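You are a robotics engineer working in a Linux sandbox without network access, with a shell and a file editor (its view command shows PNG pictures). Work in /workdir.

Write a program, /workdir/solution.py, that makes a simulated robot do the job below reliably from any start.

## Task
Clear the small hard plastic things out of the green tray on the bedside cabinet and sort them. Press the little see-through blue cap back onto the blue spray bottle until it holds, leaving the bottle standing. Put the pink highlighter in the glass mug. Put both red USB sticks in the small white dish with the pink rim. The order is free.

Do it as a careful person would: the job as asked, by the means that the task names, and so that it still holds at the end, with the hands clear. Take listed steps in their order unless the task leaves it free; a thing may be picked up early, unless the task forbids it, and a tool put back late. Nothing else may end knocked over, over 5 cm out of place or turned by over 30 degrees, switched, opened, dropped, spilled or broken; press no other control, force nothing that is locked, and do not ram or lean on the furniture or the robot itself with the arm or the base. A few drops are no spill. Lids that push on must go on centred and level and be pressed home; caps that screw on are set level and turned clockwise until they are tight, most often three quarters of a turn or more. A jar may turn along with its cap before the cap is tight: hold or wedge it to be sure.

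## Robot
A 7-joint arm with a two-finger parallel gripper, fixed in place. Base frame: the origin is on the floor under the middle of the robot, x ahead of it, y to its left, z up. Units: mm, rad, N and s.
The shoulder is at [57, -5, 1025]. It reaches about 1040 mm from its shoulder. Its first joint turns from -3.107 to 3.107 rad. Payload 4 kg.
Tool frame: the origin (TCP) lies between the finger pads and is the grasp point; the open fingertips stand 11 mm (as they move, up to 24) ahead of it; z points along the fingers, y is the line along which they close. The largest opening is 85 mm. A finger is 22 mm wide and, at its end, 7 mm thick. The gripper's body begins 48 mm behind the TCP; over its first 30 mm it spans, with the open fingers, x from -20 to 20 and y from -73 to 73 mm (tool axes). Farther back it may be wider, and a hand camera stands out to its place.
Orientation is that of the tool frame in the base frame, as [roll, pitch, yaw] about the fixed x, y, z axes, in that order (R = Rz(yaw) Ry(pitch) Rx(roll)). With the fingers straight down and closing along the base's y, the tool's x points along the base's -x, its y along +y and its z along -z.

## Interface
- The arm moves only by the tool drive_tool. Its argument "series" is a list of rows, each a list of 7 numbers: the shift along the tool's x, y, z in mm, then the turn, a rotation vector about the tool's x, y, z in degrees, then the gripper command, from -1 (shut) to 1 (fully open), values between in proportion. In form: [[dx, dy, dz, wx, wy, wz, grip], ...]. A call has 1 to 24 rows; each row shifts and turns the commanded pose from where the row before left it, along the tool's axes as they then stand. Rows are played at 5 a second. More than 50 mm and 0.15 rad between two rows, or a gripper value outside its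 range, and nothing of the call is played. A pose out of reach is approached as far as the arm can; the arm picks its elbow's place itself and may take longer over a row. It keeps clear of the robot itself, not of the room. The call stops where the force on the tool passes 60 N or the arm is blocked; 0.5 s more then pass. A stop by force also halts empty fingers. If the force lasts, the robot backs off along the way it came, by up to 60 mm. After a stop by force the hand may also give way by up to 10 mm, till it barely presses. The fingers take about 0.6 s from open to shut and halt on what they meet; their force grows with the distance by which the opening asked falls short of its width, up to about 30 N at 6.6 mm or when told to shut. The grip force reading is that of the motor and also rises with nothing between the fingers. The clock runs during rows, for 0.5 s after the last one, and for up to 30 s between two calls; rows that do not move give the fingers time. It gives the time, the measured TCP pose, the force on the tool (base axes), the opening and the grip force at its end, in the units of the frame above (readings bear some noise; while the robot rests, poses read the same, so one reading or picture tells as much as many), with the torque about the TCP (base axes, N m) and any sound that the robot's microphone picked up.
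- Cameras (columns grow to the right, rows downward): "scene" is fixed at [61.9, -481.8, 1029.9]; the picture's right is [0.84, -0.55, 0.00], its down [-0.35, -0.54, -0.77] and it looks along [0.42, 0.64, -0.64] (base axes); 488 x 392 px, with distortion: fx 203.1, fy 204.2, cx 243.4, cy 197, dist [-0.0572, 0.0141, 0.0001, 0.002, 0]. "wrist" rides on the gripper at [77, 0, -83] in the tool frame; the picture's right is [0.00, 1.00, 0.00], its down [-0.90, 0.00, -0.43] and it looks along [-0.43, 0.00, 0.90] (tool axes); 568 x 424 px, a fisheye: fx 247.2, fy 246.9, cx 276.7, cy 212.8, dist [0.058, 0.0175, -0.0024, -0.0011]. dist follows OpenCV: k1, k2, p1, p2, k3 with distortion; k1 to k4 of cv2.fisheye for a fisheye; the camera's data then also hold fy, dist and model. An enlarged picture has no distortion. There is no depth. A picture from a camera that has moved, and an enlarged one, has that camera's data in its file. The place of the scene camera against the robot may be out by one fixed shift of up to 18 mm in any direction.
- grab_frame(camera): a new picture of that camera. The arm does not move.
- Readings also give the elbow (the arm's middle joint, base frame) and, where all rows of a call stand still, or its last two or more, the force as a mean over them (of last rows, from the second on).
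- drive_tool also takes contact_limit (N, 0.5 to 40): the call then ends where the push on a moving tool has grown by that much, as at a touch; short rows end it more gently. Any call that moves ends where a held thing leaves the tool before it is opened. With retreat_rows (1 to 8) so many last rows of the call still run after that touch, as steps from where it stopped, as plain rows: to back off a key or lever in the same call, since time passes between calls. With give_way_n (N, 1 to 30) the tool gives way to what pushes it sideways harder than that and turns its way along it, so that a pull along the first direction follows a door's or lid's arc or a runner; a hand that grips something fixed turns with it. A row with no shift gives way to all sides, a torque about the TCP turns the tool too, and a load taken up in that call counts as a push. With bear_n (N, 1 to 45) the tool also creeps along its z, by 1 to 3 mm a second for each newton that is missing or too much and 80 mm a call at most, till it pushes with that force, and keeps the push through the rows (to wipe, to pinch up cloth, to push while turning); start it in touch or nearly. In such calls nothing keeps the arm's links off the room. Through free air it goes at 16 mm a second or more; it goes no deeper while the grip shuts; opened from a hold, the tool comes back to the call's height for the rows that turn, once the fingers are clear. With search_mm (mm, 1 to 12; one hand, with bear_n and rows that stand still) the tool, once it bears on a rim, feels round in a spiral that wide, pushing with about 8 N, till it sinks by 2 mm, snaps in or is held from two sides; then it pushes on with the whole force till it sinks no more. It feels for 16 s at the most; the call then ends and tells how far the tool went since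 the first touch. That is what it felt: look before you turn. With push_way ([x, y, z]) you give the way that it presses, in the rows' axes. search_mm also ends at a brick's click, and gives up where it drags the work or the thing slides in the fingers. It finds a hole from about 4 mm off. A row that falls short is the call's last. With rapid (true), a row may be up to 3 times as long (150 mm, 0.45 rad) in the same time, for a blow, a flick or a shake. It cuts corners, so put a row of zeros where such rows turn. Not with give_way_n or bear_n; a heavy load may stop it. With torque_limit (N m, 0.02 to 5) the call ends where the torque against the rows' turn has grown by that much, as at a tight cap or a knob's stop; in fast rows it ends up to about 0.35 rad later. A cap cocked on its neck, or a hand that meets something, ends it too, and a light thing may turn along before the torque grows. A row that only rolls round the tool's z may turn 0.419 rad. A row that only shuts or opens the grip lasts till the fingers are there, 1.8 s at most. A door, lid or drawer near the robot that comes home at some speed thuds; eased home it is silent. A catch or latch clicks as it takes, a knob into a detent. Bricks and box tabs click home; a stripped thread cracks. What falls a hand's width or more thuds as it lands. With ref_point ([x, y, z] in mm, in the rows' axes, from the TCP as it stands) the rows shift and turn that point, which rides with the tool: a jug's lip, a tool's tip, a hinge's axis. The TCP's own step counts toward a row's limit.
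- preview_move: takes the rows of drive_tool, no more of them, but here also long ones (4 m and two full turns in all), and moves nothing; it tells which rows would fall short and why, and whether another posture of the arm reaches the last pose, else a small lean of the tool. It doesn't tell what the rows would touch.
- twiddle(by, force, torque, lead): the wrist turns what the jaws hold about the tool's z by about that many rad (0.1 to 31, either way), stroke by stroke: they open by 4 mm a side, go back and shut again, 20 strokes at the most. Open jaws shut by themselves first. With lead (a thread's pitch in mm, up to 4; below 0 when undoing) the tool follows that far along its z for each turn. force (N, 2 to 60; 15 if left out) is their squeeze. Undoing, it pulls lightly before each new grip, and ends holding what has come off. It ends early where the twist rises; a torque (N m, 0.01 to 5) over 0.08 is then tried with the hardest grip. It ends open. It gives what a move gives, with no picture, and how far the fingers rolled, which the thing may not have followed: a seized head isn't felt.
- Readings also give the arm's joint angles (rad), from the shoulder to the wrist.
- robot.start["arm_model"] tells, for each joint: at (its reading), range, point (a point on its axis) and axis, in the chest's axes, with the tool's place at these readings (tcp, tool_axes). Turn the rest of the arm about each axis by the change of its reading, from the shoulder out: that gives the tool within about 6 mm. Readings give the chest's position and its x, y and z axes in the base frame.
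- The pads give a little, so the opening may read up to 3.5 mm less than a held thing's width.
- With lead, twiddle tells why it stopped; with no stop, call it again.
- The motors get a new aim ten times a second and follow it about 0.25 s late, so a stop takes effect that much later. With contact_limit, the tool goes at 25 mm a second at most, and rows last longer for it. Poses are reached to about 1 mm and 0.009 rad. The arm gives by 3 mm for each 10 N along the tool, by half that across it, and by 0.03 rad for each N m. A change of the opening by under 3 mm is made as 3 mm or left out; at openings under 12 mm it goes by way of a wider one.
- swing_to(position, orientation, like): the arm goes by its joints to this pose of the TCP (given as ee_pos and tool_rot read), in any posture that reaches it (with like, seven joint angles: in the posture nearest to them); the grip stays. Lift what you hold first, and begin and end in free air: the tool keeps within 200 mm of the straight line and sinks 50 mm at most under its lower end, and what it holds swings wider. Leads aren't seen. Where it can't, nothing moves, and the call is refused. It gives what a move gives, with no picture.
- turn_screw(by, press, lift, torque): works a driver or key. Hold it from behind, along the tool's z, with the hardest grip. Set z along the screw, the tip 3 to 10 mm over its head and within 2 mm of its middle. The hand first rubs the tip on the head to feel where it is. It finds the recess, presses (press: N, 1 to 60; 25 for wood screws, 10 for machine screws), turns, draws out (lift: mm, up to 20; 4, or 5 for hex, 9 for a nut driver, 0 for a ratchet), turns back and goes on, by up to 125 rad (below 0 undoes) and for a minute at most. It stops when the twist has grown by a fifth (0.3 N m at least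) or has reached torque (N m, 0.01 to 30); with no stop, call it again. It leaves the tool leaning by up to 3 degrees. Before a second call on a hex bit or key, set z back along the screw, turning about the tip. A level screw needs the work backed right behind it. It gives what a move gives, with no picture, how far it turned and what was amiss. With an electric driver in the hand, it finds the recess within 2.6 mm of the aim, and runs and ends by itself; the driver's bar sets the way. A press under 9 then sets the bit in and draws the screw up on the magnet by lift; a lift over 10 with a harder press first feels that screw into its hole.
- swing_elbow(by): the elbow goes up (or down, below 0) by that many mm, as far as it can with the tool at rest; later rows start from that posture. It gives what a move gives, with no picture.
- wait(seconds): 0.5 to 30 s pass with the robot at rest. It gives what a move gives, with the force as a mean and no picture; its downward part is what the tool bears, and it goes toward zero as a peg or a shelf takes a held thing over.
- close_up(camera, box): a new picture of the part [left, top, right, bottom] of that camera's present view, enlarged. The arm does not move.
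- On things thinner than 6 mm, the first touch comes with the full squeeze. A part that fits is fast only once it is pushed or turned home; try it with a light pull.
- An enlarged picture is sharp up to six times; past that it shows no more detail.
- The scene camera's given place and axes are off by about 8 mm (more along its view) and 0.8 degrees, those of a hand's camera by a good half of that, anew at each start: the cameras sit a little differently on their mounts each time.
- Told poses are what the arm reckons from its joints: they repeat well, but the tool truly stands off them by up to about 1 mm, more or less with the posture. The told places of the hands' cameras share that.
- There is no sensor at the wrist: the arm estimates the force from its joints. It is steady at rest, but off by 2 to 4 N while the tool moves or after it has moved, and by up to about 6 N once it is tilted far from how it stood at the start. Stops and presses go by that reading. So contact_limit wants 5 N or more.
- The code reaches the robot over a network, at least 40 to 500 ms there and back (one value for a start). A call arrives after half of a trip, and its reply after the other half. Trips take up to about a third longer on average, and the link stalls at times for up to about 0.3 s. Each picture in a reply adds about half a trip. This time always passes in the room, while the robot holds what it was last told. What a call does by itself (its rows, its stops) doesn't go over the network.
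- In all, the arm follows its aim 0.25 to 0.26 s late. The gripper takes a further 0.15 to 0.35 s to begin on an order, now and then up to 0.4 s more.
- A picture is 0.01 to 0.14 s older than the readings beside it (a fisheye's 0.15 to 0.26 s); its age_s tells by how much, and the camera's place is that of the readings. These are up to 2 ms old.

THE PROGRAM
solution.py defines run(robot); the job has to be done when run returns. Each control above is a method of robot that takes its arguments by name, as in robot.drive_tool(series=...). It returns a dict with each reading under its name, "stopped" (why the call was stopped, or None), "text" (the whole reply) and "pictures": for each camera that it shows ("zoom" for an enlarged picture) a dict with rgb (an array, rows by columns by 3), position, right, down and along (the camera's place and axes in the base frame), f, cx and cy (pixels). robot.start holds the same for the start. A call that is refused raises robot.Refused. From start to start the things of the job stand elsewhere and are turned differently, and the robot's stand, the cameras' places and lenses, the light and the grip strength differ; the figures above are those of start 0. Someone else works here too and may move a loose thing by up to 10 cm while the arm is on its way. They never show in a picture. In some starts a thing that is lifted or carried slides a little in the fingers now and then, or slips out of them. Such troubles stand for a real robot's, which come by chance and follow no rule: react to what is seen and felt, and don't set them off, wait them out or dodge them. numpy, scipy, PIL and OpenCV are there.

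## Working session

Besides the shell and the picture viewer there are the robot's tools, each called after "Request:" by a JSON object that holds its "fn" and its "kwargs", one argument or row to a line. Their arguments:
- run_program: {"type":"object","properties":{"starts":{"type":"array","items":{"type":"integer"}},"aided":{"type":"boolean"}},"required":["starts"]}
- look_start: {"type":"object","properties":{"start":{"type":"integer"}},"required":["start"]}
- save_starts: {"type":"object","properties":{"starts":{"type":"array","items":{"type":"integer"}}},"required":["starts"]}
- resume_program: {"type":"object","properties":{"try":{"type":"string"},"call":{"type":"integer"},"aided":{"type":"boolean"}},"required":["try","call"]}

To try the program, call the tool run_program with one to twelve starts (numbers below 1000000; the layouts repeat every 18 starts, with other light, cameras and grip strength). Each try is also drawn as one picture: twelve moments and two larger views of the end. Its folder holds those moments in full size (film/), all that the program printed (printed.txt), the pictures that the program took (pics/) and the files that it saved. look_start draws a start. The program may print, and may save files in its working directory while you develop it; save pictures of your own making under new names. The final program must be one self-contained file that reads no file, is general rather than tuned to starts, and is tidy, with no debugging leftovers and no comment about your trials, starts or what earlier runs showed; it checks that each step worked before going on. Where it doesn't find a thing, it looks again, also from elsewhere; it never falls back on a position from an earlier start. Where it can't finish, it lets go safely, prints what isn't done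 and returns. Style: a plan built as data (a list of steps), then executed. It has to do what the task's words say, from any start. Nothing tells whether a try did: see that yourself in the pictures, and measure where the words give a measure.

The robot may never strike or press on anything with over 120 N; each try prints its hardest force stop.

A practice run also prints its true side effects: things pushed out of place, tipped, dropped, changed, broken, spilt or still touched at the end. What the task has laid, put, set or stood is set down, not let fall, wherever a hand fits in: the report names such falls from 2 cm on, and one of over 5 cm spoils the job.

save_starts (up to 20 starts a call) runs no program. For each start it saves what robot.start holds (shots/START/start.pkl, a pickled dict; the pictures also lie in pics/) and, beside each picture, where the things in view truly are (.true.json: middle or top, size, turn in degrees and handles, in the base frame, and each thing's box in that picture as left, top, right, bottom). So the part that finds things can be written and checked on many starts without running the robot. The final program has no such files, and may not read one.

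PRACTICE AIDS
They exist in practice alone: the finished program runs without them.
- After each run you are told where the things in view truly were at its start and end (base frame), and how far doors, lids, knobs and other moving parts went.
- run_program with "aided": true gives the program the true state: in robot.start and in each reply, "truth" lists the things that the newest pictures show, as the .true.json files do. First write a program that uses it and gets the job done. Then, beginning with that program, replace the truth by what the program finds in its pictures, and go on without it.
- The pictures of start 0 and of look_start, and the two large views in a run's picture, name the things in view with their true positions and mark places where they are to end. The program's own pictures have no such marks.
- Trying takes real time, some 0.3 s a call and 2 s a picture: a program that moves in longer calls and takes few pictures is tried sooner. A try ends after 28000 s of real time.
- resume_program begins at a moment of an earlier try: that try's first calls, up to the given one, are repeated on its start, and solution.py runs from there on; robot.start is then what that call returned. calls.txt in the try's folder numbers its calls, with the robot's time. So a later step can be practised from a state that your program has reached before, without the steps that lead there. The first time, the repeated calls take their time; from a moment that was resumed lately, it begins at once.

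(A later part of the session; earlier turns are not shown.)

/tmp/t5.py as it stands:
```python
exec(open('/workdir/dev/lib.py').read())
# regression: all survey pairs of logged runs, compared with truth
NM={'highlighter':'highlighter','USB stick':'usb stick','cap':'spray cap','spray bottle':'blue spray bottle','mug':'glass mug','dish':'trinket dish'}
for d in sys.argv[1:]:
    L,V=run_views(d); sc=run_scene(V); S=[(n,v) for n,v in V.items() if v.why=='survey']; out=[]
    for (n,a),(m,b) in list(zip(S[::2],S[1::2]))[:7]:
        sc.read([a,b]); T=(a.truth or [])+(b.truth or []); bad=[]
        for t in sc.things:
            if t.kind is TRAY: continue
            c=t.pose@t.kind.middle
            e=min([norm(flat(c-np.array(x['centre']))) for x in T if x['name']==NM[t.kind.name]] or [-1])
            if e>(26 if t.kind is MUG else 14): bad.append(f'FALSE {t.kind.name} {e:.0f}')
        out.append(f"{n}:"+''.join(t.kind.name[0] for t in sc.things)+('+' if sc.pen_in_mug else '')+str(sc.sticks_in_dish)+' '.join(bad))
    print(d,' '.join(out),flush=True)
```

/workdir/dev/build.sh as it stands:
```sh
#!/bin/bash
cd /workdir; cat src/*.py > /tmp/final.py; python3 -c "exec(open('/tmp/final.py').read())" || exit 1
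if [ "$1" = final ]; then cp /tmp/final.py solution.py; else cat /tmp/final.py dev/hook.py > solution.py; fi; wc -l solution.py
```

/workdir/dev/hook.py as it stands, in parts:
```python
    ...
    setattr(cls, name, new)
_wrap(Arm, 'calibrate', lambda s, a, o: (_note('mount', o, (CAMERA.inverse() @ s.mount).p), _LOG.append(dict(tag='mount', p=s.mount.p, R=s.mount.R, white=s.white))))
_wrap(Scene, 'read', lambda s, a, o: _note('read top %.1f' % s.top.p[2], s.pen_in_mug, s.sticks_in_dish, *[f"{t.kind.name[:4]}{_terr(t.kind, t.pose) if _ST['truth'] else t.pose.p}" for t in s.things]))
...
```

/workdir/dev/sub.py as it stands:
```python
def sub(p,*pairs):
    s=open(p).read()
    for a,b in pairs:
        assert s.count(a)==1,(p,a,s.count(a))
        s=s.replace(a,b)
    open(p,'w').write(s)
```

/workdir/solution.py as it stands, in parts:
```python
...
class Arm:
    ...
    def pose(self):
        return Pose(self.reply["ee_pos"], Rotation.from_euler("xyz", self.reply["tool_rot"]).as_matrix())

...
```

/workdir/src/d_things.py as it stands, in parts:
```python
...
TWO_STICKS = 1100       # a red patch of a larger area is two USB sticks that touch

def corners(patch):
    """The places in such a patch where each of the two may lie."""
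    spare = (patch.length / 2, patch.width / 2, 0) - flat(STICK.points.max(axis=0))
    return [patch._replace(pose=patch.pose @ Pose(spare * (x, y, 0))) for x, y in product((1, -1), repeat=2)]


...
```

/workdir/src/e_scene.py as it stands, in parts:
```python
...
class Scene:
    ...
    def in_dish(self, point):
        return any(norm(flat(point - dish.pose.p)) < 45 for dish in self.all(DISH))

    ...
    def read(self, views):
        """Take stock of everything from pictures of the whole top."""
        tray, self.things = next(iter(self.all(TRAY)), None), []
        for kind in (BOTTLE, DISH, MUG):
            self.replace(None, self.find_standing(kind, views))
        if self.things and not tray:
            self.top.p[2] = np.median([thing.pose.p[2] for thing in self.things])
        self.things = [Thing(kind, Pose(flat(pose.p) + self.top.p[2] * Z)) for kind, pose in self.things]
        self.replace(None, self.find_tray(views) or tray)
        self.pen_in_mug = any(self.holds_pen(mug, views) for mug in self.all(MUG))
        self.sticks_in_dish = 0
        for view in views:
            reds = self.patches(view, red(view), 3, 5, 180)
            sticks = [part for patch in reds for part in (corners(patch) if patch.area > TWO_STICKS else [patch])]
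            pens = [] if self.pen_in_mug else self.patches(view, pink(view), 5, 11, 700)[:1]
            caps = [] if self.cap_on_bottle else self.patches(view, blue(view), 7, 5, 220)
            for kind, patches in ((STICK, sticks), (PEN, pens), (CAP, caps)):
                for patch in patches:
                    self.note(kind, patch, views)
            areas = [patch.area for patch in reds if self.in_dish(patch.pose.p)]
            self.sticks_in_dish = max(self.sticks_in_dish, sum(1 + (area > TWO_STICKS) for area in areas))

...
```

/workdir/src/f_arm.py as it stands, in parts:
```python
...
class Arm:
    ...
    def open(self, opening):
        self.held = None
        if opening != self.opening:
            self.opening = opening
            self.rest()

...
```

```bash
cd /workdir && python3 - <<'E'
import sys; sys.path.insert(0,'dev')
from sub import sub
sub('src/e_scene.py',
("""            sticks = [part for patch in reds for part in (corners(patch) if patch.area > TWO_STICKS else [patch])]
""","""            sticks = [part for patch in reds for part in ([patch] if self.in_dish(patch.pose.p) else parted(patch))]
"""))
sub('src/d_things.py',
("""def corners(patch):
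    \"\"\"The places in such a patch where each of the two may lie.\"\"\"
""","""def parted(patch):
    \"\"\"The places in a red patch where a USB stick may lie: its middle, or its corners if it is that large.\"\"\"
    if patch.area <= TWO_STICKS:
        return [patch]
"""))
E
(timeout 560 python3 /tmp/t5.py 020_start13 022_start25 022_start26  > /tmp/r1.txt 2>&1 &
timeout 560 python3 /tmp/t5.py 023_start32 025_start34 026_start39 > /tmp/r2.txt 2>&1; wait); cat /tmp/r1.txt /tmp/r2.txt; bash dev/build.sh final; awk 'length>120 {print FILENAME": "FNR": "length}' solution.py; cp solution.py dev/final_v2.py
```

```text
020_start13 16:sdmtUUhc0 45:sdmtUUc+0 78:sdmtUUc+1 109:sdmtc+2 153:sdmt+2
022_start25 16:sdmtUUhc0 45:sdmtUUc+0 75:sdmtUUc+1 94:sdmtUUc+1 123:sdmtUUc+2 148:sdmt+2 156:sdmtU+2
022_start26 17:sdmtUUhc0 48:sdmtUUc+0 66:sdmtUUc+0 96:sdmtUUc+1 116:sdmtUUc+1 148:sdmtcU+2 173:sdmtU+2
023_start32 16:sdmtUUhc0 46:sdmtUUc+0 76:sdmtUUc+1 106:sdmtcUU+2 126:sdmtUUc+2 174:sdmtUU+2
025_start34 16:sdmtUUhc0 46:sdmtUUc+0 78:sdmtUUc+1 111:sdmtUc+2 131:sdmtcU+2 153:sdmtcU+2 210:sdmt+2
026_start39 16:sdmtUUhc0 20:sdmtUUhc0 42:sdmtUUhc0 72:sdmtUUc+0 97:sdmtUUc+0 132:sdmtUUc+1 163:sdmtc+2
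1320 solution.py
```

Request:
{"fn": "run_program", "kwargs": {
  "starts": [110,111,112,113,114,115,116,117,118,119,120,121]
}}

```text
start 110: the program ran to its end; ended at 284 s after 149 calls; force stops 0; side effects: none; picture: runs/028_start110/film.png
truly, at the start (base frame, mm): blue spray bottle middle [674.0, 245.0, 555.0], turned 55.0 degrees; highlighter middle [661.0, -95.0, 484.0], turned -45.0 degrees; glass mug middle [727.0, 176.0, 516.0], turned 45.0 degrees; usb stick middle [658.0, -134.0, 480.0], turned -45.0 degrees; trinket dish middle [432.0, 86.0, 484.0], turned -50.0 degrees; usb stick middle [685.0, -79.0, 480.0], turned -45.0 degrees; spray cap middle [718.0, -152.0, 489.0], turned -45.0 degrees; small tray middle [679.0, -113.0, 484.0], turned -45.0 degrees; bedside phone plug middle [751.0, -62.0, 475.0], turned 45.0 degrees; bedside charging cable middle [682.0, 55.0, 474.0]; hair tie middle [822.0, 53.0, 532.0]; clipper lever middle [772.0, 16.0, 480.0], turned to -0.0 degrees (shut 0.0, open 40.0)
truly, at the end (base frame, mm): blue spray bottle middle [675.0, 245.0, 555.0], turned 55.0 degrees; highlighter middle [725.0, 171.0, 536.0], turned -141.0 degrees; glass mug middle [727.0, 176.0, 516.0], turned 45.0 degrees; usb stick middle [423.0, 74.0, 486.0], turned -46.0 degrees; trinket dish middle [431.0, 86.0, 484.0], turned -50.0 degrees; usb stick middle [439.0, 95.0, 484.0], turned -43.0 degrees; spray cap middle [675.0, 245.0, 649.0], turned -17.0 degrees; blue spray button middle [675.0, 245.0, 650.0], slid to -0.0 (shut 0.0, open 5.0); lotion pump middle [638.0, 286.0, 613.0], slid to -0.0 (shut 0.0, open 6.0); lotion pump bottle middle [638.0, 285.0, 537.0], turned -115.0 degrees; bedside charger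 middle [593.0, 239.0, 485.0], turned -155.0 degrees; bedside wide usb plug middle [612.0, 198.0, 486.0], turned -155.0 degrees; hair tie crimp middle [808.0, 67.0, 532.0], turned -44.0 degrees; bedside charging cable middle [682.0, 55.0, 474.0]; hair tie middle [822.0, 53.0, 532.0]; wipes lid middle [843.0, 34.0, 528.0], turned to -0.0 degrees (shut 0.0, open 150.0)
truly, parts that move: clipper lever turns from 0 (shut) to 40 (open) degrees: -0 at the start, -0 to -0 on the way, -0 at the end; blue spray button slides from 0 (shut) to 5 (open) mm: -0 at the start, -0 to -0 on the way, -0 at the end; lotion pump slides from 0 (shut) to 6 (open) mm: -0 at the start, -0 to -0 on the way, -0 at the end; wipes lid turns from 0 (shut) to 150 (open) degrees: -0 at the start, -0 to -0 on the way, -0 at the end; upper inner bedside drawer slides from 0 (shut) to 226 (open) mm: 0 at the start, 0 to 0 on the way, 0 at the end
All done.

start 111: the program ran to its end; ended at 262 s after 152 calls; force stops 0; side effects: none; picture: runs/028_start111/film.png
truly, at the start (base frame, mm): blue spray bottle middle [710.0, 280.0, 555.0], turned 55.0 degrees; highlighter middle [697.0, -60.0, 484.0], turned -45.0 degrees; glass mug middle [763.0, 211.0, 516.0], turned 45.0 degrees; usb stick middle [693.0, -99.0, 480.0], turned -45.0 degrees; trinket dish middle [528.0, 124.0, 484.0], turned 157.0 degrees; usb stick middle [720.0, -44.0, 480.0], turned -45.0 degrees; lotion pump middle [673.0, 321.0, 613.0], slid to -0.0 (shut 0.0, open 6.0); blue spray button middle [710.0, 280.0, 650.0], slid to -0.0 (shut 0.0, open 5.0); lotion pump bottle middle [674.0, 321.0, 537.0], turned -115.0 degrees; bedside charger middle [628.0, 274.0, 485.0], turned -155.0 degrees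; bedside wide usb plug middle [648.0, 233.0, 486.0], turned -155.0 degrees
truly, at the end (base frame, mm): blue spray bottle middle [710.0, 280.0, 555.0], turned 55.0 degrees; highlighter middle [760.0, 209.0, 537.0], turned -131.0 degrees; glass mug middle [763.0, 211.0, 516.0], turned 45.0 degrees; usb stick middle [536.0, 132.0, 484.0], turned -46.0 degrees; trinket dish middle [527.0, 123.0, 484.0], turned 157.0 degrees; usb stick middle [521.0, 109.0, 487.0], turned -31.0 degrees; spray cap middle [710.0, 280.0, 649.0], turned -31.0 degrees; blue spray button middle [710.0, 280.0, 650.0], slid to -0.0 (shut 0.0, open 5.0); lotion pump middle [673.0, 321.0, 613.0], slid to -0.0 (shut 0.0, open 6.0); lotion pump bottle middle [674.0, 321.0, 537.0], turned -115.0 degrees; bedside charger middle [628.0, 274.0, 485.0], turned -155.0 degrees; bedside wide usb plug middle [648.0, 233.0, 486.0], turned -155.0 degrees; hair tie crimp middle [843.0, 102.0, 532.0], turned -44.0 degrees; bedside charging cable middle [717.0, 90.0, 474.0]; hair tie middle [857.0, 89.0, 532.0]; wipes lid middle [878.0, 70.0, 528.0], turned to -0.0 degrees (shut 0.0, open 150.0)
truly, parts that move: lotion pump slides from 0 (shut) to 6 (open) mm: -0 at the start, -0 to -0 on the way, -0 at the end; blue spray button slides from 0 (shut) to 5 (open) mm: -0 at the start, -0 to -0 on the way, -0 at the end; clipper lever turns from 0 (shut) to 40 (open) degrees: -0 at the start, -0 to -0 on the way, -0 at the end; wipes lid turns from 0 (shut) to 150 (open) degrees: -0 at the start, -0 to -0 on the way, -0 at the end; upper inner bedside drawer slides from 0 (shut) to 226 (open) mm: 0 at the start, 0 to 0 on the way, 0 at the end; lower inner bedside drawer slides from 0 (shut) to 226 (open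) mm: 0 at the start, 0 to 0 on the way, 0 at the end
All done.

start 112: the program ran to its end; ended at 305 s after 153 calls; force stops 0; side effects: none; picture: runs/028_start112/film.png
truly, at the start (base frame, mm): blue spray bottle middle [639.0, 280.0, 555.0], turned 55.0 degrees; highlighter middle [626.0, -60.0, 484.0], turned -45.0 degrees; glass mug middle [692.0, 211.0, 516.0], turned 45.0 degrees; usb stick middle [622.0, -99.0, 480.0], turned -45.0 degrees; trinket dish middle [421.0, 141.0, 484.0], turned 148.0 degrees; usb stick middle [649.0, -44.0, 480.0], turned -45.0 degrees; small tray middle [643.0, -78.0, 484.0], turned -45.0 degrees
truly, at the end (base frame, mm): blue spray bottle middle [639.0, 280.0, 555.0], turned 55.0 degrees; highlighter middle [688.0, 209.0, 536.0], turned -135.0 degrees; glass mug middle [692.0, 211.0, 516.0], turned 45.0 degrees; usb stick middle [413.0, 132.0, 484.0], turned -40.0 degrees; trinket dish middle [421.0, 141.0, 484.0], turned 148.0 degrees; usb stick middle [429.0, 149.0, 484.0], turned -47.0 degrees; spray cap middle [639.0, 280.0, 649.0], turned -45.0 degrees; blue spray button middle [639.0, 280.0, 650.0], slid to -0.0 (shut 0.0, open 5.0); lotion pump middle [602.0, 321.0, 613.0], slid to -0.0 (shut 0.0, open 6.0); lotion pump bottle middle [603.0, 321.0, 537.0], turned -115.0 degrees; bedside charger middle [558.0, 274.0, 485.0], turned -155.0 degrees; bedside wide usb plug middle [577.0, 233.0, 486.0], turned -155.0 degrees; hair tie crimp middle [772.0, 102.0, 532.0], turned -44.0 degrees; bedside charging cable middle [647.0, 90.0, 474.0]; hair tie middle [786.0, 89.0, 532.0]; wipes lid middle [808.0, 70.0, 528.0], turned to -0.0 degrees (shut 0.0, open 150.0)
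truly, parts that move: blue spray button slides from 0 (shut) to 5 (open) mm: -0 at the start, -0 to -0 on the way, -0 at the end; lotion pump slides from 0 (shut) to 6 (open) mm: -0 at the start, -0 to -0 on the way, -0 at the end; clipper lever turns from 0 (shut) to 40 (open) degrees: -0 at the start, -0 to -0 on the way, -0 at the end; wipes lid turns from 0 (shut) to 150 (open) degrees: -0 at the start, -0 to -0 on the way, -0 at the end; upper inner bedside drawer slides from 0 (shut) to 226 (open) mm: 0 at the start, 0 to 0 on the way, 0 at the end
All done.

start 113: the program ran to its end; ended at 256 s after 151 calls; force stops 0; side effects: none; picture: runs/028_start113/film.png
truly, at the start (base frame, mm): blue spray bottle middle [639.0, 209.0, 555.0], turned 55.0 degrees; highlighter middle [626.0, -131.0, 484.0], turned -45.0 degrees; glass mug middle [692.0, 140.0, 516.0], turned 45.0 degrees; usb stick middle [622.0, -170.0, 480.0], turned -45.0 degrees; trinket dish middle [448.0, 23.0, 484.0], turned -94.0 degrees; usb stick middle [649.0, -115.0, 480.0], turned -45.0 degrees; spray cap middle [682.0, -187.0, 489.0], turned -45.0 degrees; small tray middle [643.0, -148.0, 484.0], turned -45.0 degrees; bedside phone plug middle [715.0, -97.0, 475.0], turned 45.0 degrees
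truly, at the end (base frame, mm): blue spray bottle middle [639.0, 209.0, 555.0], turned 55.0 degrees; highlighter middle [689.0, 138.0, 536.0], turned -138.0 degrees; glass mug middle [692.0, 140.0, 516.0], turned 45.0 degrees; usb stick middle [455.0, 30.0, 484.0], turned -48.0 degrees; trinket dish middle [447.0, 24.0, 484.0], turned -94.0 degrees; usb stick middle [436.0, 12.0, 487.0], turned -48.0 degrees; spray cap middle [639.0, 209.0, 649.0], turned -45.0 degrees; blue spray button middle [639.0, 209.0, 650.0], slid to -0.0 (shut 0.0, open 5.0); lotion pump middle [602.0, 250.0, 613.0], slid to -0.0 (shut 0.0, open 6.0); lotion pump bottle middle [603.0, 250.0, 537.0], turned -115.0 degrees; bedside charger middle [558.0, 203.0, 485.0], turned -155.0 degrees; bedside wide usb plug middle [577.0, 162.0, 486.0], turned -155.0 degrees; hair tie crimp middle [772.0, 31.0, 532.0], turned -44.0 degrees; bedside charging cable middle [647.0, 19.0, 474.0]; hair tie middle [786.0, 18.0, 532.0]; wipes lid middle [808.0, -1.0, 528.0], turned to -0.0 degrees (shut 0.0, open 150.0)
truly, parts that move: blue spray button slides from 0 (shut) to 5 (open) mm: -0 at the start, -0 to -0 on the way, -0 at the end; lotion pump slides from 0 (shut) to 6 (open) mm: -0 at the start, -0 to -0 on the way, -0 at the end; bedside socket switch turns from -5 (shut) to 5 (open) degrees: 5 at the start, 5 to 5 on the way, 5 at the end; clipper lever turns from 0 (shut) to 40 (open) degrees: -0 at the start, -0 to -0 on the way, -0 at the end; wipes lid turns from 0 (shut) to 150 (open) degrees: -0 at the start, -0 to -0 on the way, -0 at the end; upper inner bedside drawer slides from 0 (shut) to 226 (open) mm: 0 at the start, 0 to 0 on the way, 0 at the end
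All done.

start 114: the program ran to its end; ended at 279 s after 172 calls; force stops 0; side effects: none; picture: runs/028_start114/film.png
truly, at the start (base frame, mm): blue spray bottle middle [724.0, 207.0, 555.0], turned -131.0 degrees; highlighter middle [697.0, -131.0, 484.0], turned -45.0 degrees; glass mug middle [762.0, 141.0, 516.0], turned -135.0 degrees; usb stick middle [693.0, -169.0, 480.0], turned -45.0 degrees; trinket dish middle [500.0, 56.0, 484.0], turned -143.0 degrees; usb stick middle [720.0, -114.0, 480.0], turned -45.0 degrees; blue spray button middle [724.0, 207.0, 650.0], slid to -0.0 (shut 0.0, open 5.0); lotion pump middle [673.0, 250.0, 613.0], slid to -0.0 (shut 0.0, open 6.0); bedside socket switch middle [515.0, 422.0, 1046.0], turned to 5.0 degrees (shut -5.0, open 5.0); lotion pump bottle middle [674.0, 250.0, 537.0], turned -115.0 degrees; bedside charger middle [629.0, 203.0, 485.0], turned -155.0 degrees; bedside wide usb plug middle [648.0, 162.0, 486.0], turned -155.0 degrees; bedside charging cable middle [717.0, 19.0, 474.0]
truly, at the end (base frame, mm): blue spray bottle middle [725.0, 207.0, 555.0], turned -131.0 degrees; highlighter middle [790.0, 157.0, 536.0], turned -154.0 degrees; glass mug middle [762.0, 141.0, 516.0], turned -135.0 degrees; usb stick middle [514.0, 62.0, 487.0], turned -60.0 degrees; trinket dish middle [499.0, 57.0, 484.0], turned -143.0 degrees; usb stick middle [491.0, 48.0, 484.0], turned -50.0 degrees; spray cap middle [725.0, 207.0, 649.0], turned -45.0 degrees; blue spray button middle [725.0, 207.0, 650.0], slid to -0.0 (shut 0.0, open 5.0); lotion pump middle [673.0, 250.0, 613.0], slid to -0.0 (shut 0.0, open 6.0); lotion pump bottle middle [674.0, 250.0, 537.0], turned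 -115.0 degrees; bedside wide usb plug middle [648.0, 162.0, 486.0], turned -155.0 degrees; bedside charger middle [629.0, 203.0, 485.0], turned -155.0 degrees; hair tie crimp middle [843.0, 31.0, 532.0], turned -44.0 degrees; hair tie middle [857.0, 18.0, 532.0]; bedside charging cable middle [717.0, 19.0, 474.0]; wipes lid middle [878.0, -1.0, 528.0], turned to -0.0 degrees (shut 0.0, open 150.0)
truly, parts that move: blue spray button slides from 0 (shut) to 5 (open) mm: -0 at the start, -0 to -0 on the way, -0 at the end; lotion pump slides from 0 (shut) to 6 (open) mm: -0 at the start, -0 to -0 on the way, -0 at the end; bedside socket switch turns from -5 (shut) to 5 (open) degrees: 5 at the start, 5 to 5 on the way, 5 at the end; clipper lever turns from 0 (shut) to 40 (open) degrees: -0 at the start, -0 to -0 on the way, -0 at the end; wipes lid turns from 0 (shut) to 150 (open) degrees: -0 at the start, -0 to -0 on the way, -0 at the end; upper inner bedside drawer slides from 0 (shut) to 226 (open) mm: 0 at the start, 0 to 0 on the way, 0 at the end
All done.

start 115: the program ran to its end; ended at 392 s after 193 calls; force stops 0; side effects: none; picture: runs/028_start115/film.png
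truly, at the start (base frame, mm): blue spray bottle middle [674.0, 245.0, 555.0], turned 55.0 degrees; highlighter middle [661.0, -95.0, 484.0], turned -45.0 degrees; glass mug middle [727.0, 176.0, 516.0], turned 45.0 degrees; usb stick middle [658.0, -134.0, 480.0], turned -45.0 degrees; trinket dish middle [489.0, 77.0, 484.0], turned 111.0 degrees; usb stick middle [685.0, -79.0, 480.0], turned -45.0 degrees; blue spray button middle [674.0, 245.0, 650.0], slid to -0.0 (shut 0.0, open 5.0); lotion pump middle [638.0, 286.0, 613.0], slid to -0.0 (shut 0.0, open 6.0); bedside socket switch middle [479.0, 458.0, 1046.0], turned to 5.0 degrees (shut -5.0, open 5.0); lotion pump bottle middle [638.0, 285.0, 537.0], turned -115.0 degrees; bedside wide usb plug middle [612.0, 198.0, 486.0], turned -155.0 degrees; bedside charger middle [593.0, 239.0, 485.0], turned -155.0 degrees
truly, at the end (base frame, mm): blue spray bottle middle [674.0, 244.0, 555.0], turned 55.0 degrees; highlighter middle [724.0, 174.0, 536.0], turned -137.0 degrees; glass mug middle [727.0, 176.0, 516.0], turned 45.0 degrees; usb stick middle [478.0, 65.0, 487.0], turned -49.0 degrees; trinket dish middle [489.0, 77.0, 484.0], turned 112.0 degrees; usb stick middle [497.0, 84.0, 484.0], turned -37.0 degrees; spray cap middle [674.0, 244.0, 649.0], turned -18.0 degrees; blue spray button middle [674.0, 244.0, 650.0], slid to -0.0 (shut 0.0, open 5.0); lotion pump middle [638.0, 286.0, 613.0], slid to -0.0 (shut 0.0, open 6.0); lotion pump bottle middle [638.0, 285.0, 537.0], turned -115.0 degrees; bedside charger middle [593.0, 239.0, 485.0], turned -155.0 degrees; bedside wide usb plug middle [612.0, 198.0, 486.0], turned -155.0 degrees; hair tie crimp middle [808.0, 67.0, 532.0], turned -44.0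 degrees; bedside charging cable middle [682.0, 55.0, 474.0]; hair tie middle [822.0, 53.0, 532.0]; wipes lid middle [843.0, 34.0, 528.0], turned to -0.0 degrees (shut 0.0, open 150.0)
truly, parts that move: blue spray button slides from 0 (shut) to 5 (open) mm: -0 at the start, -0 to -0 on the way, -0 at the end; lotion pump slides from 0 (shut) to 6 (open) mm: -0 at the start, -0 to -0 on the way, -0 at the end; bedside socket switch turns from -5 (shut) to 5 (open) degrees: 5 at the start, 5 to 5 on the way, 5 at the end; clipper lever turns from 0 (shut) to 40 (open) degrees: -0 at the start, -0 to -0 on the way, -0 at the end; wipes lid turns from 0 (shut) to 150 (open) degrees: -0 at the start, -0 to -0 on the way, -0 at the end; upper inner bedside drawer slides from 0 (shut) to 226 (open) mm: 0 at the start, 0 to 0 on the way, 0 at the end
All done.

start 116: the program ran to its end; ended at 383 s after 191 calls; force stops 0; side effects: none; picture: runs/028_start116/film.png
truly, at the start (base frame, mm): blue spray bottle middle [639.0, 210.0, 555.0], turned 55.0 degrees; highlighter middle [626.0, -131.0, 484.0], turned -45.0 degrees; glass mug middle [692.0, 141.0, 516.0], turned 45.0 degrees; usb stick middle [622.0, -169.0, 480.0], turned -45.0 degrees; trinket dish middle [437.0, 60.0, 484.0], turned -9.0 degrees; usb stick middle [649.0, -114.0, 480.0], turned -45.0 degrees; blue spray button middle [639.0, 210.0, 650.0], slid to -0.0 (shut 0.0, open 5.0); lotion pump middle [602.0, 250.0, 613.0], slid to -0.0 (shut 0.0, open 6.0); bedside charging cable middle [647.0, 19.0, 474.0]; bedside wide usb plug middle [577.0, 162.0, 486.0], turned -155.0 degrees; lotion pump bottle middle [603.0, 250.0, 537.0], turned -115.0 degrees; hair tie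 middle [786.0, 18.0, 532.0]; bedside charger middle [558.0, 203.0, 485.0], turned -155.0 degrees; clipper lever middle [736.0, -19.0, 480.0], turned to -0.0 degrees (shut 0.0, open 40.0); wipes lid middle [808.0, -1.0, 528.0], turned to -0.0 degrees (shut 0.0, open 150.0); nail clipper middle [737.0, -20.0, 476.0], turned -42.0 degrees
truly, at the end (base frame, mm): blue spray bottle middle [640.0, 210.0, 555.0], turned 55.0 degrees; highlighter middle [688.0, 137.0, 536.0], turned -135.0 degrees; glass mug middle [692.0, 141.0, 516.0], turned 45.0 degrees; usb stick middle [423.0, 45.0, 488.0], turned -46.0 degrees; trinket dish middle [436.0, 61.0, 484.0], turned -8.0 degrees; usb stick middle [445.0, 67.0, 484.0], turned -46.0 degrees; spray cap middle [640.0, 210.0, 649.0], turned -30.0 degrees; blue spray button middle [640.0, 210.0, 650.0], slid to -0.0 (shut 0.0, open 5.0); lotion pump middle [602.0, 250.0, 613.0], slid to -0.0 (shut 0.0, open 6.0); lotion pump bottle middle [603.0, 250.0, 537.0], turned -115.0 degrees; bedside charger middle [558.0, 203.0, 485.0], turned -155.0 degrees; bedside wide usb plug middle [577.0, 162.0, 486.0], turned -155.0 degrees; hair tie crimp middle [772.0, 31.0, 532.0], turned -44.0 degrees; bedside charging cable middle [647.0, 19.0, 474.0]; hair tie middle [786.0, 18.0, 532.0]; wipes lid middle [808.0, -1.0, 528.0], turned to -0.0 degrees (shut 0.0, open 150.0)
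truly, parts that move: blue spray button slides from 0 (shut) to 5 (open) mm: -0 at the start, -0 to -0 on the way, -0 at the end; lotion pump slides from 0 (shut) to 6 (open) mm: -0 at the start, -0 to -0 on the way, -0 at the end; clipper lever turns from 0 (shut) to 40 (open) degrees: -0 at the start, -0 to -0 on the way, -0 at the end; wipes lid turns from 0 (shut) to 150 (open) degrees: -0 at the start, -0 to -0 on the way, -0 at the end; bedside socket switch turns from -5 (shut) to 5 (open) degrees: 5 at the start, 5 to 5 on the way, 5 at the end; upper inner bedside drawer slides from 0 (shut) to 226 (open) mm: 0 at the start, 0 to 0 on the way, 0 at the end
Setback: the USB stick is no longer where it was.
All done.

start 117: the program ran to its end; ended at 308 s after 199 calls; force stops 0; side effects: none; picture: runs/028_start117/film.png
truly, at the start (base frame, mm): blue spray bottle middle [556.0, 168.0, 555.0], turned -44.0 degrees; highlighter middle [732.0, -95.0, 484.0], turned -45.0 degrees; glass mug middle [798.0, 176.0, 516.0], turned 45.0 degrees; usb stick middle [728.0, -134.0, 480.0], turned -45.0 degrees; trinket dish middle [593.0, 7.0, 484.0], turned -153.0 degrees; usb stick middle [755.0, -79.0, 480.0], turned -45.0 degrees; blue spray button middle [556.0, 168.0, 650.0], slid to -0.0 (shut 0.0, open 5.0); lotion pump middle [708.0, 286.0, 613.0], slid to -0.0 (shut 0.0, open 6.0); bedside wide usb plug middle [683.0, 198.0, 486.0], turned -155.0 degrees; bedside charger middle [664.0, 239.0, 485.0], turned -155.0 degrees; lotion pump bottle middle [709.0, 285.0, 537.0], turned -115.0 degrees; bedside charging cable middle [753.0, 55.0, 474.0]; bedside socket switch middle [550.0, 458.0, 1046.0], turned to 5.0 degrees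 (shut -5.0, open 5.0)
truly, at the end (base frame, mm): blue spray bottle middle [558.0, 169.0, 555.0], turned -44.0 degrees; highlighter middle [796.0, 173.0, 536.0], turned -133.0 degrees; glass mug middle [798.0, 176.0, 516.0], turned 45.0 degrees; usb stick middle [600.0, 14.0, 484.0], turned -47.0 degrees; trinket dish middle [592.0, 8.0, 484.0], turned -153.0 degrees; usb stick middle [583.0, -3.0, 486.0], turned -46.0 degrees; spray cap middle [558.0, 169.0, 649.0], turned -16.0 degrees; blue spray button middle [558.0, 169.0, 650.0], slid to -0.0 (shut 0.0, open 5.0); lotion pump middle [708.0, 286.0, 613.0], slid to -0.0 (shut 0.0, open 6.0); bedside charger middle [664.0, 239.0, 485.0], turned -155.0 degrees; lotion pump bottle middle [709.0, 285.0, 537.0], turned -115.0 degrees; bedside wide usb plug middle [683.0, 198.0, 486.0], turned -155.0 degrees; bedside charging cable middle [753.0, 55.0, 474.0]; nail clipper middle [843.0, 16.0, 476.0], turned -42.0 degrees; clipper lever middle [842.0, 16.0, 480.0], turned to -0.0 degrees (shut 0.0, open 40.0); hair tie middle [893.0, 53.0, 532.0]
truly, parts that move: blue spray button slides from 0 (shut) to 5 (open) mm: -0 at the start, -0 to -0 on the way, -0 at the end; lotion pump slides from 0 (shut) to 6 (open) mm: -0 at the start, -0 to -0 on the way, -0 at the end; bedside socket switch turns from -5 (shut) to 5 (open) degrees: 5 at the start, 5 to 5 on the way, 5 at the end; clipper lever turns from 0 (shut) to 40 (open) degrees: -0 at the start, -0 to -0 on the way, -0 at the end; wipes lid turns from 0 (shut) to 150 (open) degrees: -0 at the start, -0 to -0 on the way, -0 at the end; upper inner bedside drawer slides from 0 (shut) to 226 (open) mm: 0 at the start, 0 to 0 on the way, 0 at the end
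All done.

start 118: the program ran to its end; ended at 325 s after 194 calls; force stops 0; side effects: none; picture: runs/028_start118/film.png
truly, at the start (base frame, mm): blue spray bottle middle [639.0, 210.0, 555.0], turned 55.0 degrees; highlighter middle [626.0, -131.0, 484.0], turned -45.0 degrees; glass mug middle [685.0, 120.0, 516.0], turned 135.0 degrees; usb stick middle [622.0, -169.0, 480.0], turned -45.0 degrees; trinket dish middle [465.0, 14.0, 484.0], turned 32.0 degrees; usb stick middle [649.0, -114.0, 480.0], turned -45.0 degrees; blue spray button middle [639.0, 210.0, 650.0], slid to -0.0 (shut 0.0, open 5.0); lotion pump middle [602.0, 250.0, 613.0], slid to -0.0 (shut 0.0, open 6.0); bedside wide usb plug middle [577.0, 162.0, 486.0], turned -155.0 degrees; lotion pump bottle middle [603.0, 250.0, 537.0], turned -115.0 degrees; bedside charging cable middle [647.0, 19.0, 474.0]; bedside charger middle [558.0, 203.0, 485.0], turned -155.0 degrees; hair tie middle [786.0, 18.0, 532.0]; clipper lever middle [736.0, -19.0, 480.0], turned to -0.0 degrees (shut 0.0, open 40.0); wipes lid middle [808.0, -1.0, 528.0], turned to -0.0 degrees (shut 0.0, open 150.0); nail clipper middle [737.0, -20.0, 476.0], turned -42.0 degrees
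truly, at the end (base frame, mm): blue spray bottle middle [640.0, 210.0, 555.0], turned 55.0 degrees; highlighter middle [707.0, 118.0, 536.0], turned -137.0 degrees; glass mug middle [685.0, 119.0, 516.0], turned 135.0 degrees; usb stick middle [455.0, 2.0, 487.0], turned -45.0 degrees; trinket dish middle [464.0, 14.0, 484.0], turned 34.0 degrees; usb stick middle [473.0, 23.0, 484.0], turned -46.0 degrees; spray cap middle [640.0, 210.0, 649.0], turned -30.0 degrees; blue spray button middle [640.0, 210.0, 650.0], slid to -0.0 (shut 0.0, open 5.0); lotion pump middle [602.0, 250.0, 613.0], slid to -0.0 (shut 0.0, open 6.0); lotion pump bottle middle [603.0, 250.0, 537.0], turned -115.0 degrees; bedside charger middle [558.0, 203.0, 485.0], turned -155.0 degrees; bedside wide usb plug middle [577.0, 162.0, 486.0], turned -155.0 degrees; hair tie crimp middle [772.0, 31.0, 532.0], turned -44.0 degrees; bedside charging cable middle [647.0, 19.0, 474.0]; hair tie middle [786.0, 18.0, 532.0]; wipes lid middle [808.0, -1.0, 528.0], turned to -0.0 degrees (shut 0.0, open 150.0)
truly, parts that move: blue spray button slides from 0 (shut) to 5 (open) mm: -0 at the start, -0 to -0 on the way, -0 at the end; lotion pump slides from 0 (shut) to 6 (open) mm: -0 at the start, -0 to -0 on the way, -0 at the end; clipper lever turns from 0 (shut) to 40 (open) degrees: -0 at the start, -0 to -0 on the way, -0 at the end; wipes lid turns from 0 (shut) to 150 (open) degrees: -0 at the start, -0 to -0 on the way, -0 at the end; upper inner bedside drawer slides from 0 (shut) to 226 (open) mm: 0 at the start, 0 to 0 on the way, 0 at the end
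All done.

start 119: the program ran to its end; ended at 339 s after 177 calls; force stops 0; side effects: none; picture: runs/028_start119/film.png
truly, at the start (base frame, mm): blue spray bottle middle [710.0, 280.0, 555.0], turned 55.0 degrees; highlighter middle [697.0, -60.0, 484.0], turned -45.0 degrees; glass mug middle [763.0, 211.0, 516.0], turned 45.0 degrees; usb stick middle [693.0, -99.0, 480.0], turned -45.0 degrees; trinket dish middle [544.0, 50.0, 484.0], turned 45.0 degrees; usb stick middle [720.0, -44.0, 480.0], turned -45.0 degrees; lotion pump middle [673.0, 321.0, 613.0], slid to -0.0 (shut 0.0, open 6.0); bedside socket switch middle [515.0, 493.0, 1046.0], turned to 5.0 degrees (shut -5.0, open 5.0); bedside wide usb plug middle [648.0, 233.0, 486.0], turned -155.0 degrees; bedside charger middle [628.0, 274.0, 485.0], turned -155.0 degrees; lotion pump bottle middle [674.0, 321.0, 537.0], turned -115.0 degrees
truly, at the end (base frame, mm): blue spray bottle middle [711.0, 280.0, 555.0], turned 55.0 degrees; highlighter middle [760.0, 208.0, 536.0], turned -134.0 degrees; glass mug middle [763.0, 211.0, 516.0], turned 45.0 degrees; usb stick middle [535.0, 41.0, 484.0], turned -47.0 degrees; trinket dish middle [544.0, 50.0, 484.0], turned 45.0 degrees; usb stick middle [556.0, 56.0, 487.0], turned -59.0 degrees; spray cap middle [711.0, 280.0, 649.0], turned -30.0 degrees; blue spray button middle [711.0, 280.0, 650.0], slid to -0.0 (shut 0.0, open 5.0); lotion pump middle [673.0, 321.0, 613.0], slid to -0.0 (shut 0.0, open 6.0); lotion pump bottle middle [674.0, 321.0, 537.0], turned -115.0 degrees; bedside charger middle [628.0, 274.0, 485.0], turned -155.0 degrees; bedside wide usb plug middle [648.0, 233.0, 486.0], turned -155.0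 degrees; hair tie crimp middle [843.0, 102.0, 532.0], turned -44.0 degrees; bedside charging cable middle [717.0, 90.0, 474.0]; hair tie middle [857.0, 89.0, 532.0]; wipes lid middle [878.0, 70.0, 528.0], turned to -0.0 degrees (shut 0.0, open 150.0)
truly, parts that move: lotion pump slides from 0 (shut) to 6 (open) mm: -0 at the start, -0 to -0 on the way, -0 at the end; bedside socket switch turns from -5 (shut) to 5 (open) degrees: 5 at the start, 5 to 5 on the way, 5 at the end; blue spray button slides from 0 (shut) to 5 (open) mm: -0 at the start, -0 to -0 on the way, -0 at the end; clipper lever turns from 0 (shut) to 40 (open) degrees: -0 at the start, -0 to -0 on the way, -0 at the end; wipes lid turns from 0 (shut) to 150 (open) degrees: -0 at the start, -0 to -0 on the way, -0 at the end; upper inner bedside drawer slides from 0 (shut) to 226 (open) mm: 0 at the start, 0 to 0 on the way, 0 at the end
All done.

start 120: the program ran to its end; ended at 275 s after 150 calls; force stops 0; side effects: none; picture: runs/028_start120/film.png
truly, at the start (base frame, mm): blue spray bottle middle [639.0, 280.0, 555.0], turned 55.0 degrees; highlighter middle [626.0, -60.0, 484.0], turned -45.0 degrees; glass mug middle [692.0, 211.0, 516.0], turned 45.0 degrees; usb stick middle [622.0, -99.0, 480.0], turned -45.0 degrees; trinket dish middle [463.0, 98.0, 484.0], turned -55.0 degrees; usb stick middle [649.0, -44.0, 480.0], turned -45.0 degrees; blue spray button middle [639.0, 280.0, 650.0], slid to -0.0 (shut 0.0, open 5.0); lotion pump middle [602.0, 321.0, 613.0], slid to -0.0 (shut 0.0, open 6.0); bedside charging cable middle [647.0, 90.0, 474.0]; bedside wide usb plug middle [577.0, 233.0, 486.0], turned -155.0 degrees; lotion pump bottle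 middle [603.0, 321.0, 537.0], turned -115.0 degrees; bedside charger middle [558.0, 274.0, 485.0], turned -155.0 degrees; hair tie middle [786.0, 89.0, 532.0]; small tray middle [643.0, -78.0, 484.0], turned -45.0 degrees; clipper lever middle [736.0, 52.0, 480.0], turned to -0.0 degrees (shut 0.0, open 40.0); wipes lid middle [808.0, 70.0, 528.0], turned to -0.0 degrees (shut 0.0, open 150.0)
truly, at the end (base frame, mm): blue spray bottle middle [639.0, 280.0, 555.0], turned 55.0 degrees; highlighter middle [687.0, 210.0, 536.0], turned -130.0 degrees; glass mug middle [692.0, 211.0, 516.0], turned 45.0 degrees; usb stick middle [450.0, 90.0, 487.0], turned -64.0 degrees; trinket dish middle [463.0, 99.0, 484.0], turned -55.0 degrees; usb stick middle [472.0, 107.0, 484.0], turned -46.0 degrees; spray cap middle [639.0, 280.0, 649.0], turned -29.0 degrees; blue spray button middle [639.0, 280.0, 650.0], slid to -0.0 (shut 0.0, open 5.0); lotion pump middle [602.0, 321.0, 613.0], slid to -0.0 (shut 0.0, open 6.0); lotion pump bottle middle [603.0, 321.0, 537.0], turned -115.0 degrees; bedside charger middle [558.0, 274.0, 485.0], turned -155.0 degrees; bedside wide usb plug middle [577.0, 233.0, 486.0], turned -155.0 degrees; hair tie crimp middle [772.0, 102.0, 532.0], turned -44.0 degrees; bedside charging cable middle [647.0, 90.0, 474.0]; hair tie middle [786.0, 89.0, 532.0]; wipes lid middle [808.0, 70.0, 528.0], turned to -0.0 degrees (shut 0.0, open 150.0)
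truly, parts that move: blue spray button slides from 0 (shut) to 5 (open) mm: -0 at the start, -0 to -0 on the way, -0 at the end; lotion pump slides from 0 (shut) to 6 (open) mm: -0 at the start, -0 to -0 on the way, -0 at the end; clipper lever turns from 0 (shut) to 40 (open) degrees: -0 at the start, -0 to -0 on the way, -0 at the end; wipes lid turns from 0 (shut) to 150 (open) degrees: -0 at the start, -0 to -0 on the way, -0 at the end; upper inner bedside drawer slides from 0 (shut) to 226 (open) mm: 0 at the start, 0 to 0 on the way, 0 at the end
All done.

start 121: the program ran to its end; ended at 253 s after 151 calls; force stops 0; side effects: none; picture: runs/028_start121/film.png
truly, at the start (base frame, mm): blue spray bottle middle [674.0, 316.0, 555.0], turned 55.0 degrees; highlighter middle [661.0, -24.0, 484.0], turned -45.0 degrees; glass mug middle [727.0, 247.0, 516.0], turned 45.0 degrees; usb stick middle [658.0, -63.0, 480.0], turned -45.0 degrees; trinket dish middle [501.0, 135.0, 484.0], turned 141.0 degrees; usb stick middle [684.0, -8.0, 480.0], turned -45.0 degrees; spray cap middle [718.0, -81.0, 489.0], turned -45.0 degrees; small tray middle [679.0, -42.0, 484.0], turned -45.0 degrees
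truly, at the end (base frame, mm): blue spray bottle middle [675.0, 316.0, 555.0], turned 55.0 degrees; highlighter middle [723.0, 245.0, 536.0], turned -133.0 degrees; glass mug middle [727.0, 247.0, 516.0], turned 45.0 degrees; usb stick middle [491.0, 124.0, 486.0], turned -48.0 degrees; trinket dish middle [501.0, 135.0, 484.0], turned 142.0 degrees; usb stick middle [511.0, 143.0, 484.0], turned -45.0 degrees; spray cap middle [675.0, 316.0, 649.0], turned -30.0 degrees; blue spray button middle [675.0, 316.0, 650.0], slid to -0.0 (shut 0.0, open 5.0); lotion pump middle [638.0, 356.0, 613.0], slid to -0.0 (shut 0.0, open 6.0); lotion pump bottle middle [638.0, 356.0, 537.0], turned -115.0 degrees; bedside charger middle [593.0, 310.0, 485.0], turned -155.0 degrees; bedside wide usb plug middle [612.0, 268.0, 486.0], turned -155.0 degrees; hair tie crimp middle [808.0, 137.0, 532.0], turned -44.0 degrees; bedside charging cable middle [682.0, 126.0, 474.0]; hair tie middle [822.0, 124.0, 532.0]; wipes lid middle [843.0, 105.0, 528.0], turned to -0.0 degrees (shut 0.0, open 150.0)
truly, parts that move: blue spray button slides from 0 (shut) to 5 (open) mm: -0 at the start, -0 to -0 on the way, -0 at the end; lotion pump slides from 0 (shut) to 6 (open) mm: -0 at the start, -0 to -0 on the way, -0 at the end; clipper lever turns from 0 (shut) to 40 (open) degrees: -0 at the start, -0 to -0 on the way, -0 at the end; wipes lid turns from 0 (shut) to 150 (open) degrees: -0 at the start, -0 to -0 on the way, -0 at the end; upper inner bedside drawer slides from 0 (shut) to 226 (open) mm: 0 at the start, 0 to 0 on the way, 0 at the end
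All done.
```

```bash
cd /workdir && for d in runs/027_* runs/028_*; do python3 - $d <<'E'
import sys,itertools
L=[l.split()[-1] for l in open(sys.argv[1]+'/calls.txt') if l[0].isdigit()]
runs=[len(list(g)) for k,g in itertools.groupby(L) if k=='drive_tool']
print(sys.argv[1][5:],len(L),'pics',L.count('close_up'),'last runs',runs[-7:])
E
done
```

```text
027_start100 152 pics 50 last runs [1, 1, 3, 15, 1, 1, 1]
027_start101 142 pics 50 last runs [1, 1, 1, 12, 1, 1, 1]
027_start102 157 pics 50 last runs [2, 1, 3, 20, 1, 1, 1]
027_start103 171 pics 55 last runs [2, 1, 4, 16, 1, 1, 1]
027_start104 151 pics 50 last runs [2, 1, 1, 13, 1, 1, 1]
027_start105 155 pics 52 last runs [2, 1, 2, 15, 1, 1, 1]
027_start106 155 pics 50 last runs [2, 1, 4, 15, 1, 1, 1]
027_start107 170 pics 55 last runs [1, 1, 4, 16, 1, 2, 1]
027_start108 151 pics 50 last runs [2, 1, 1, 16, 1, 1, 1]
027_start109 313 pics 100 last runs [1, 3, 1, 1, 2, 6, 1]
028_start110 149 pics 50 last runs [1, 1, 1, 15, 1, 1, 1]
028_start111 152 pics 50 last runs [2, 1, 4, 14, 1, 1, 1]
028_start112 153 pics 50 last runs [2, 1, 2, 14, 1, 1, 1]
028_start113 151 pics 50 last runs [1, 1, 1, 15, 1, 3, 1]
028_start114 172 pics 50 last runs [1, 1, 2, 41, 1, 1, 1]
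028_start115 193 pics 50 last runs [1, 1, 1, 55, 1, 1, 1]
028_start116 191 pics 55 last runs [2, 1, 1, 39, 1, 1, 1]
028_start117 199 pics 50 last runs [2, 1, 1, 67, 1, 2, 1]
028_start118 194 pics 50 last runs [2, 1, 4, 54, 1, 1, 1]
028_start119 177 pics 52 last runs [1, 1, 4, 39, 1, 1, 1]
028_start120 150 pics 50 last runs [2, 1, 1, 15, 1, 1, 1]
028_start121 151 pics 50 last runs [2, 1, 2, 15, 1, 1, 1]
```

View /workdir/runs/028_start117/film.png

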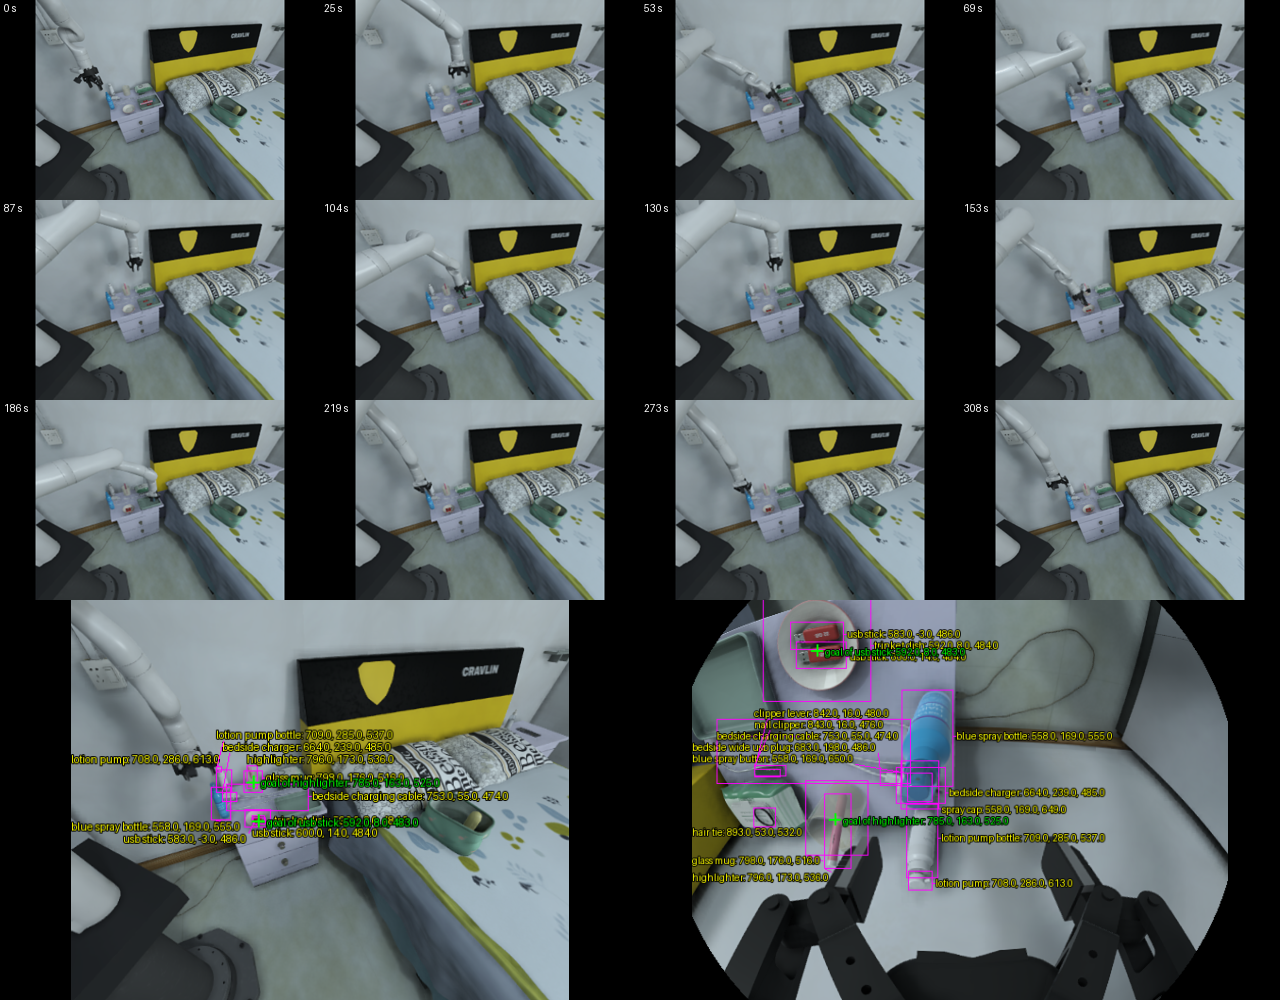

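```bash
cd /workdir && sed -i "s/_wrap(Arm, 'calibrate', lambda s, a, o: (_note('mount', o,/_wrap(Arm, 'calibrate', lambda s, a, o: (_note('mount', s.mount_support,/" dev/hook.py && bash dev/build.sh
```

```text
1385 solution.py
```

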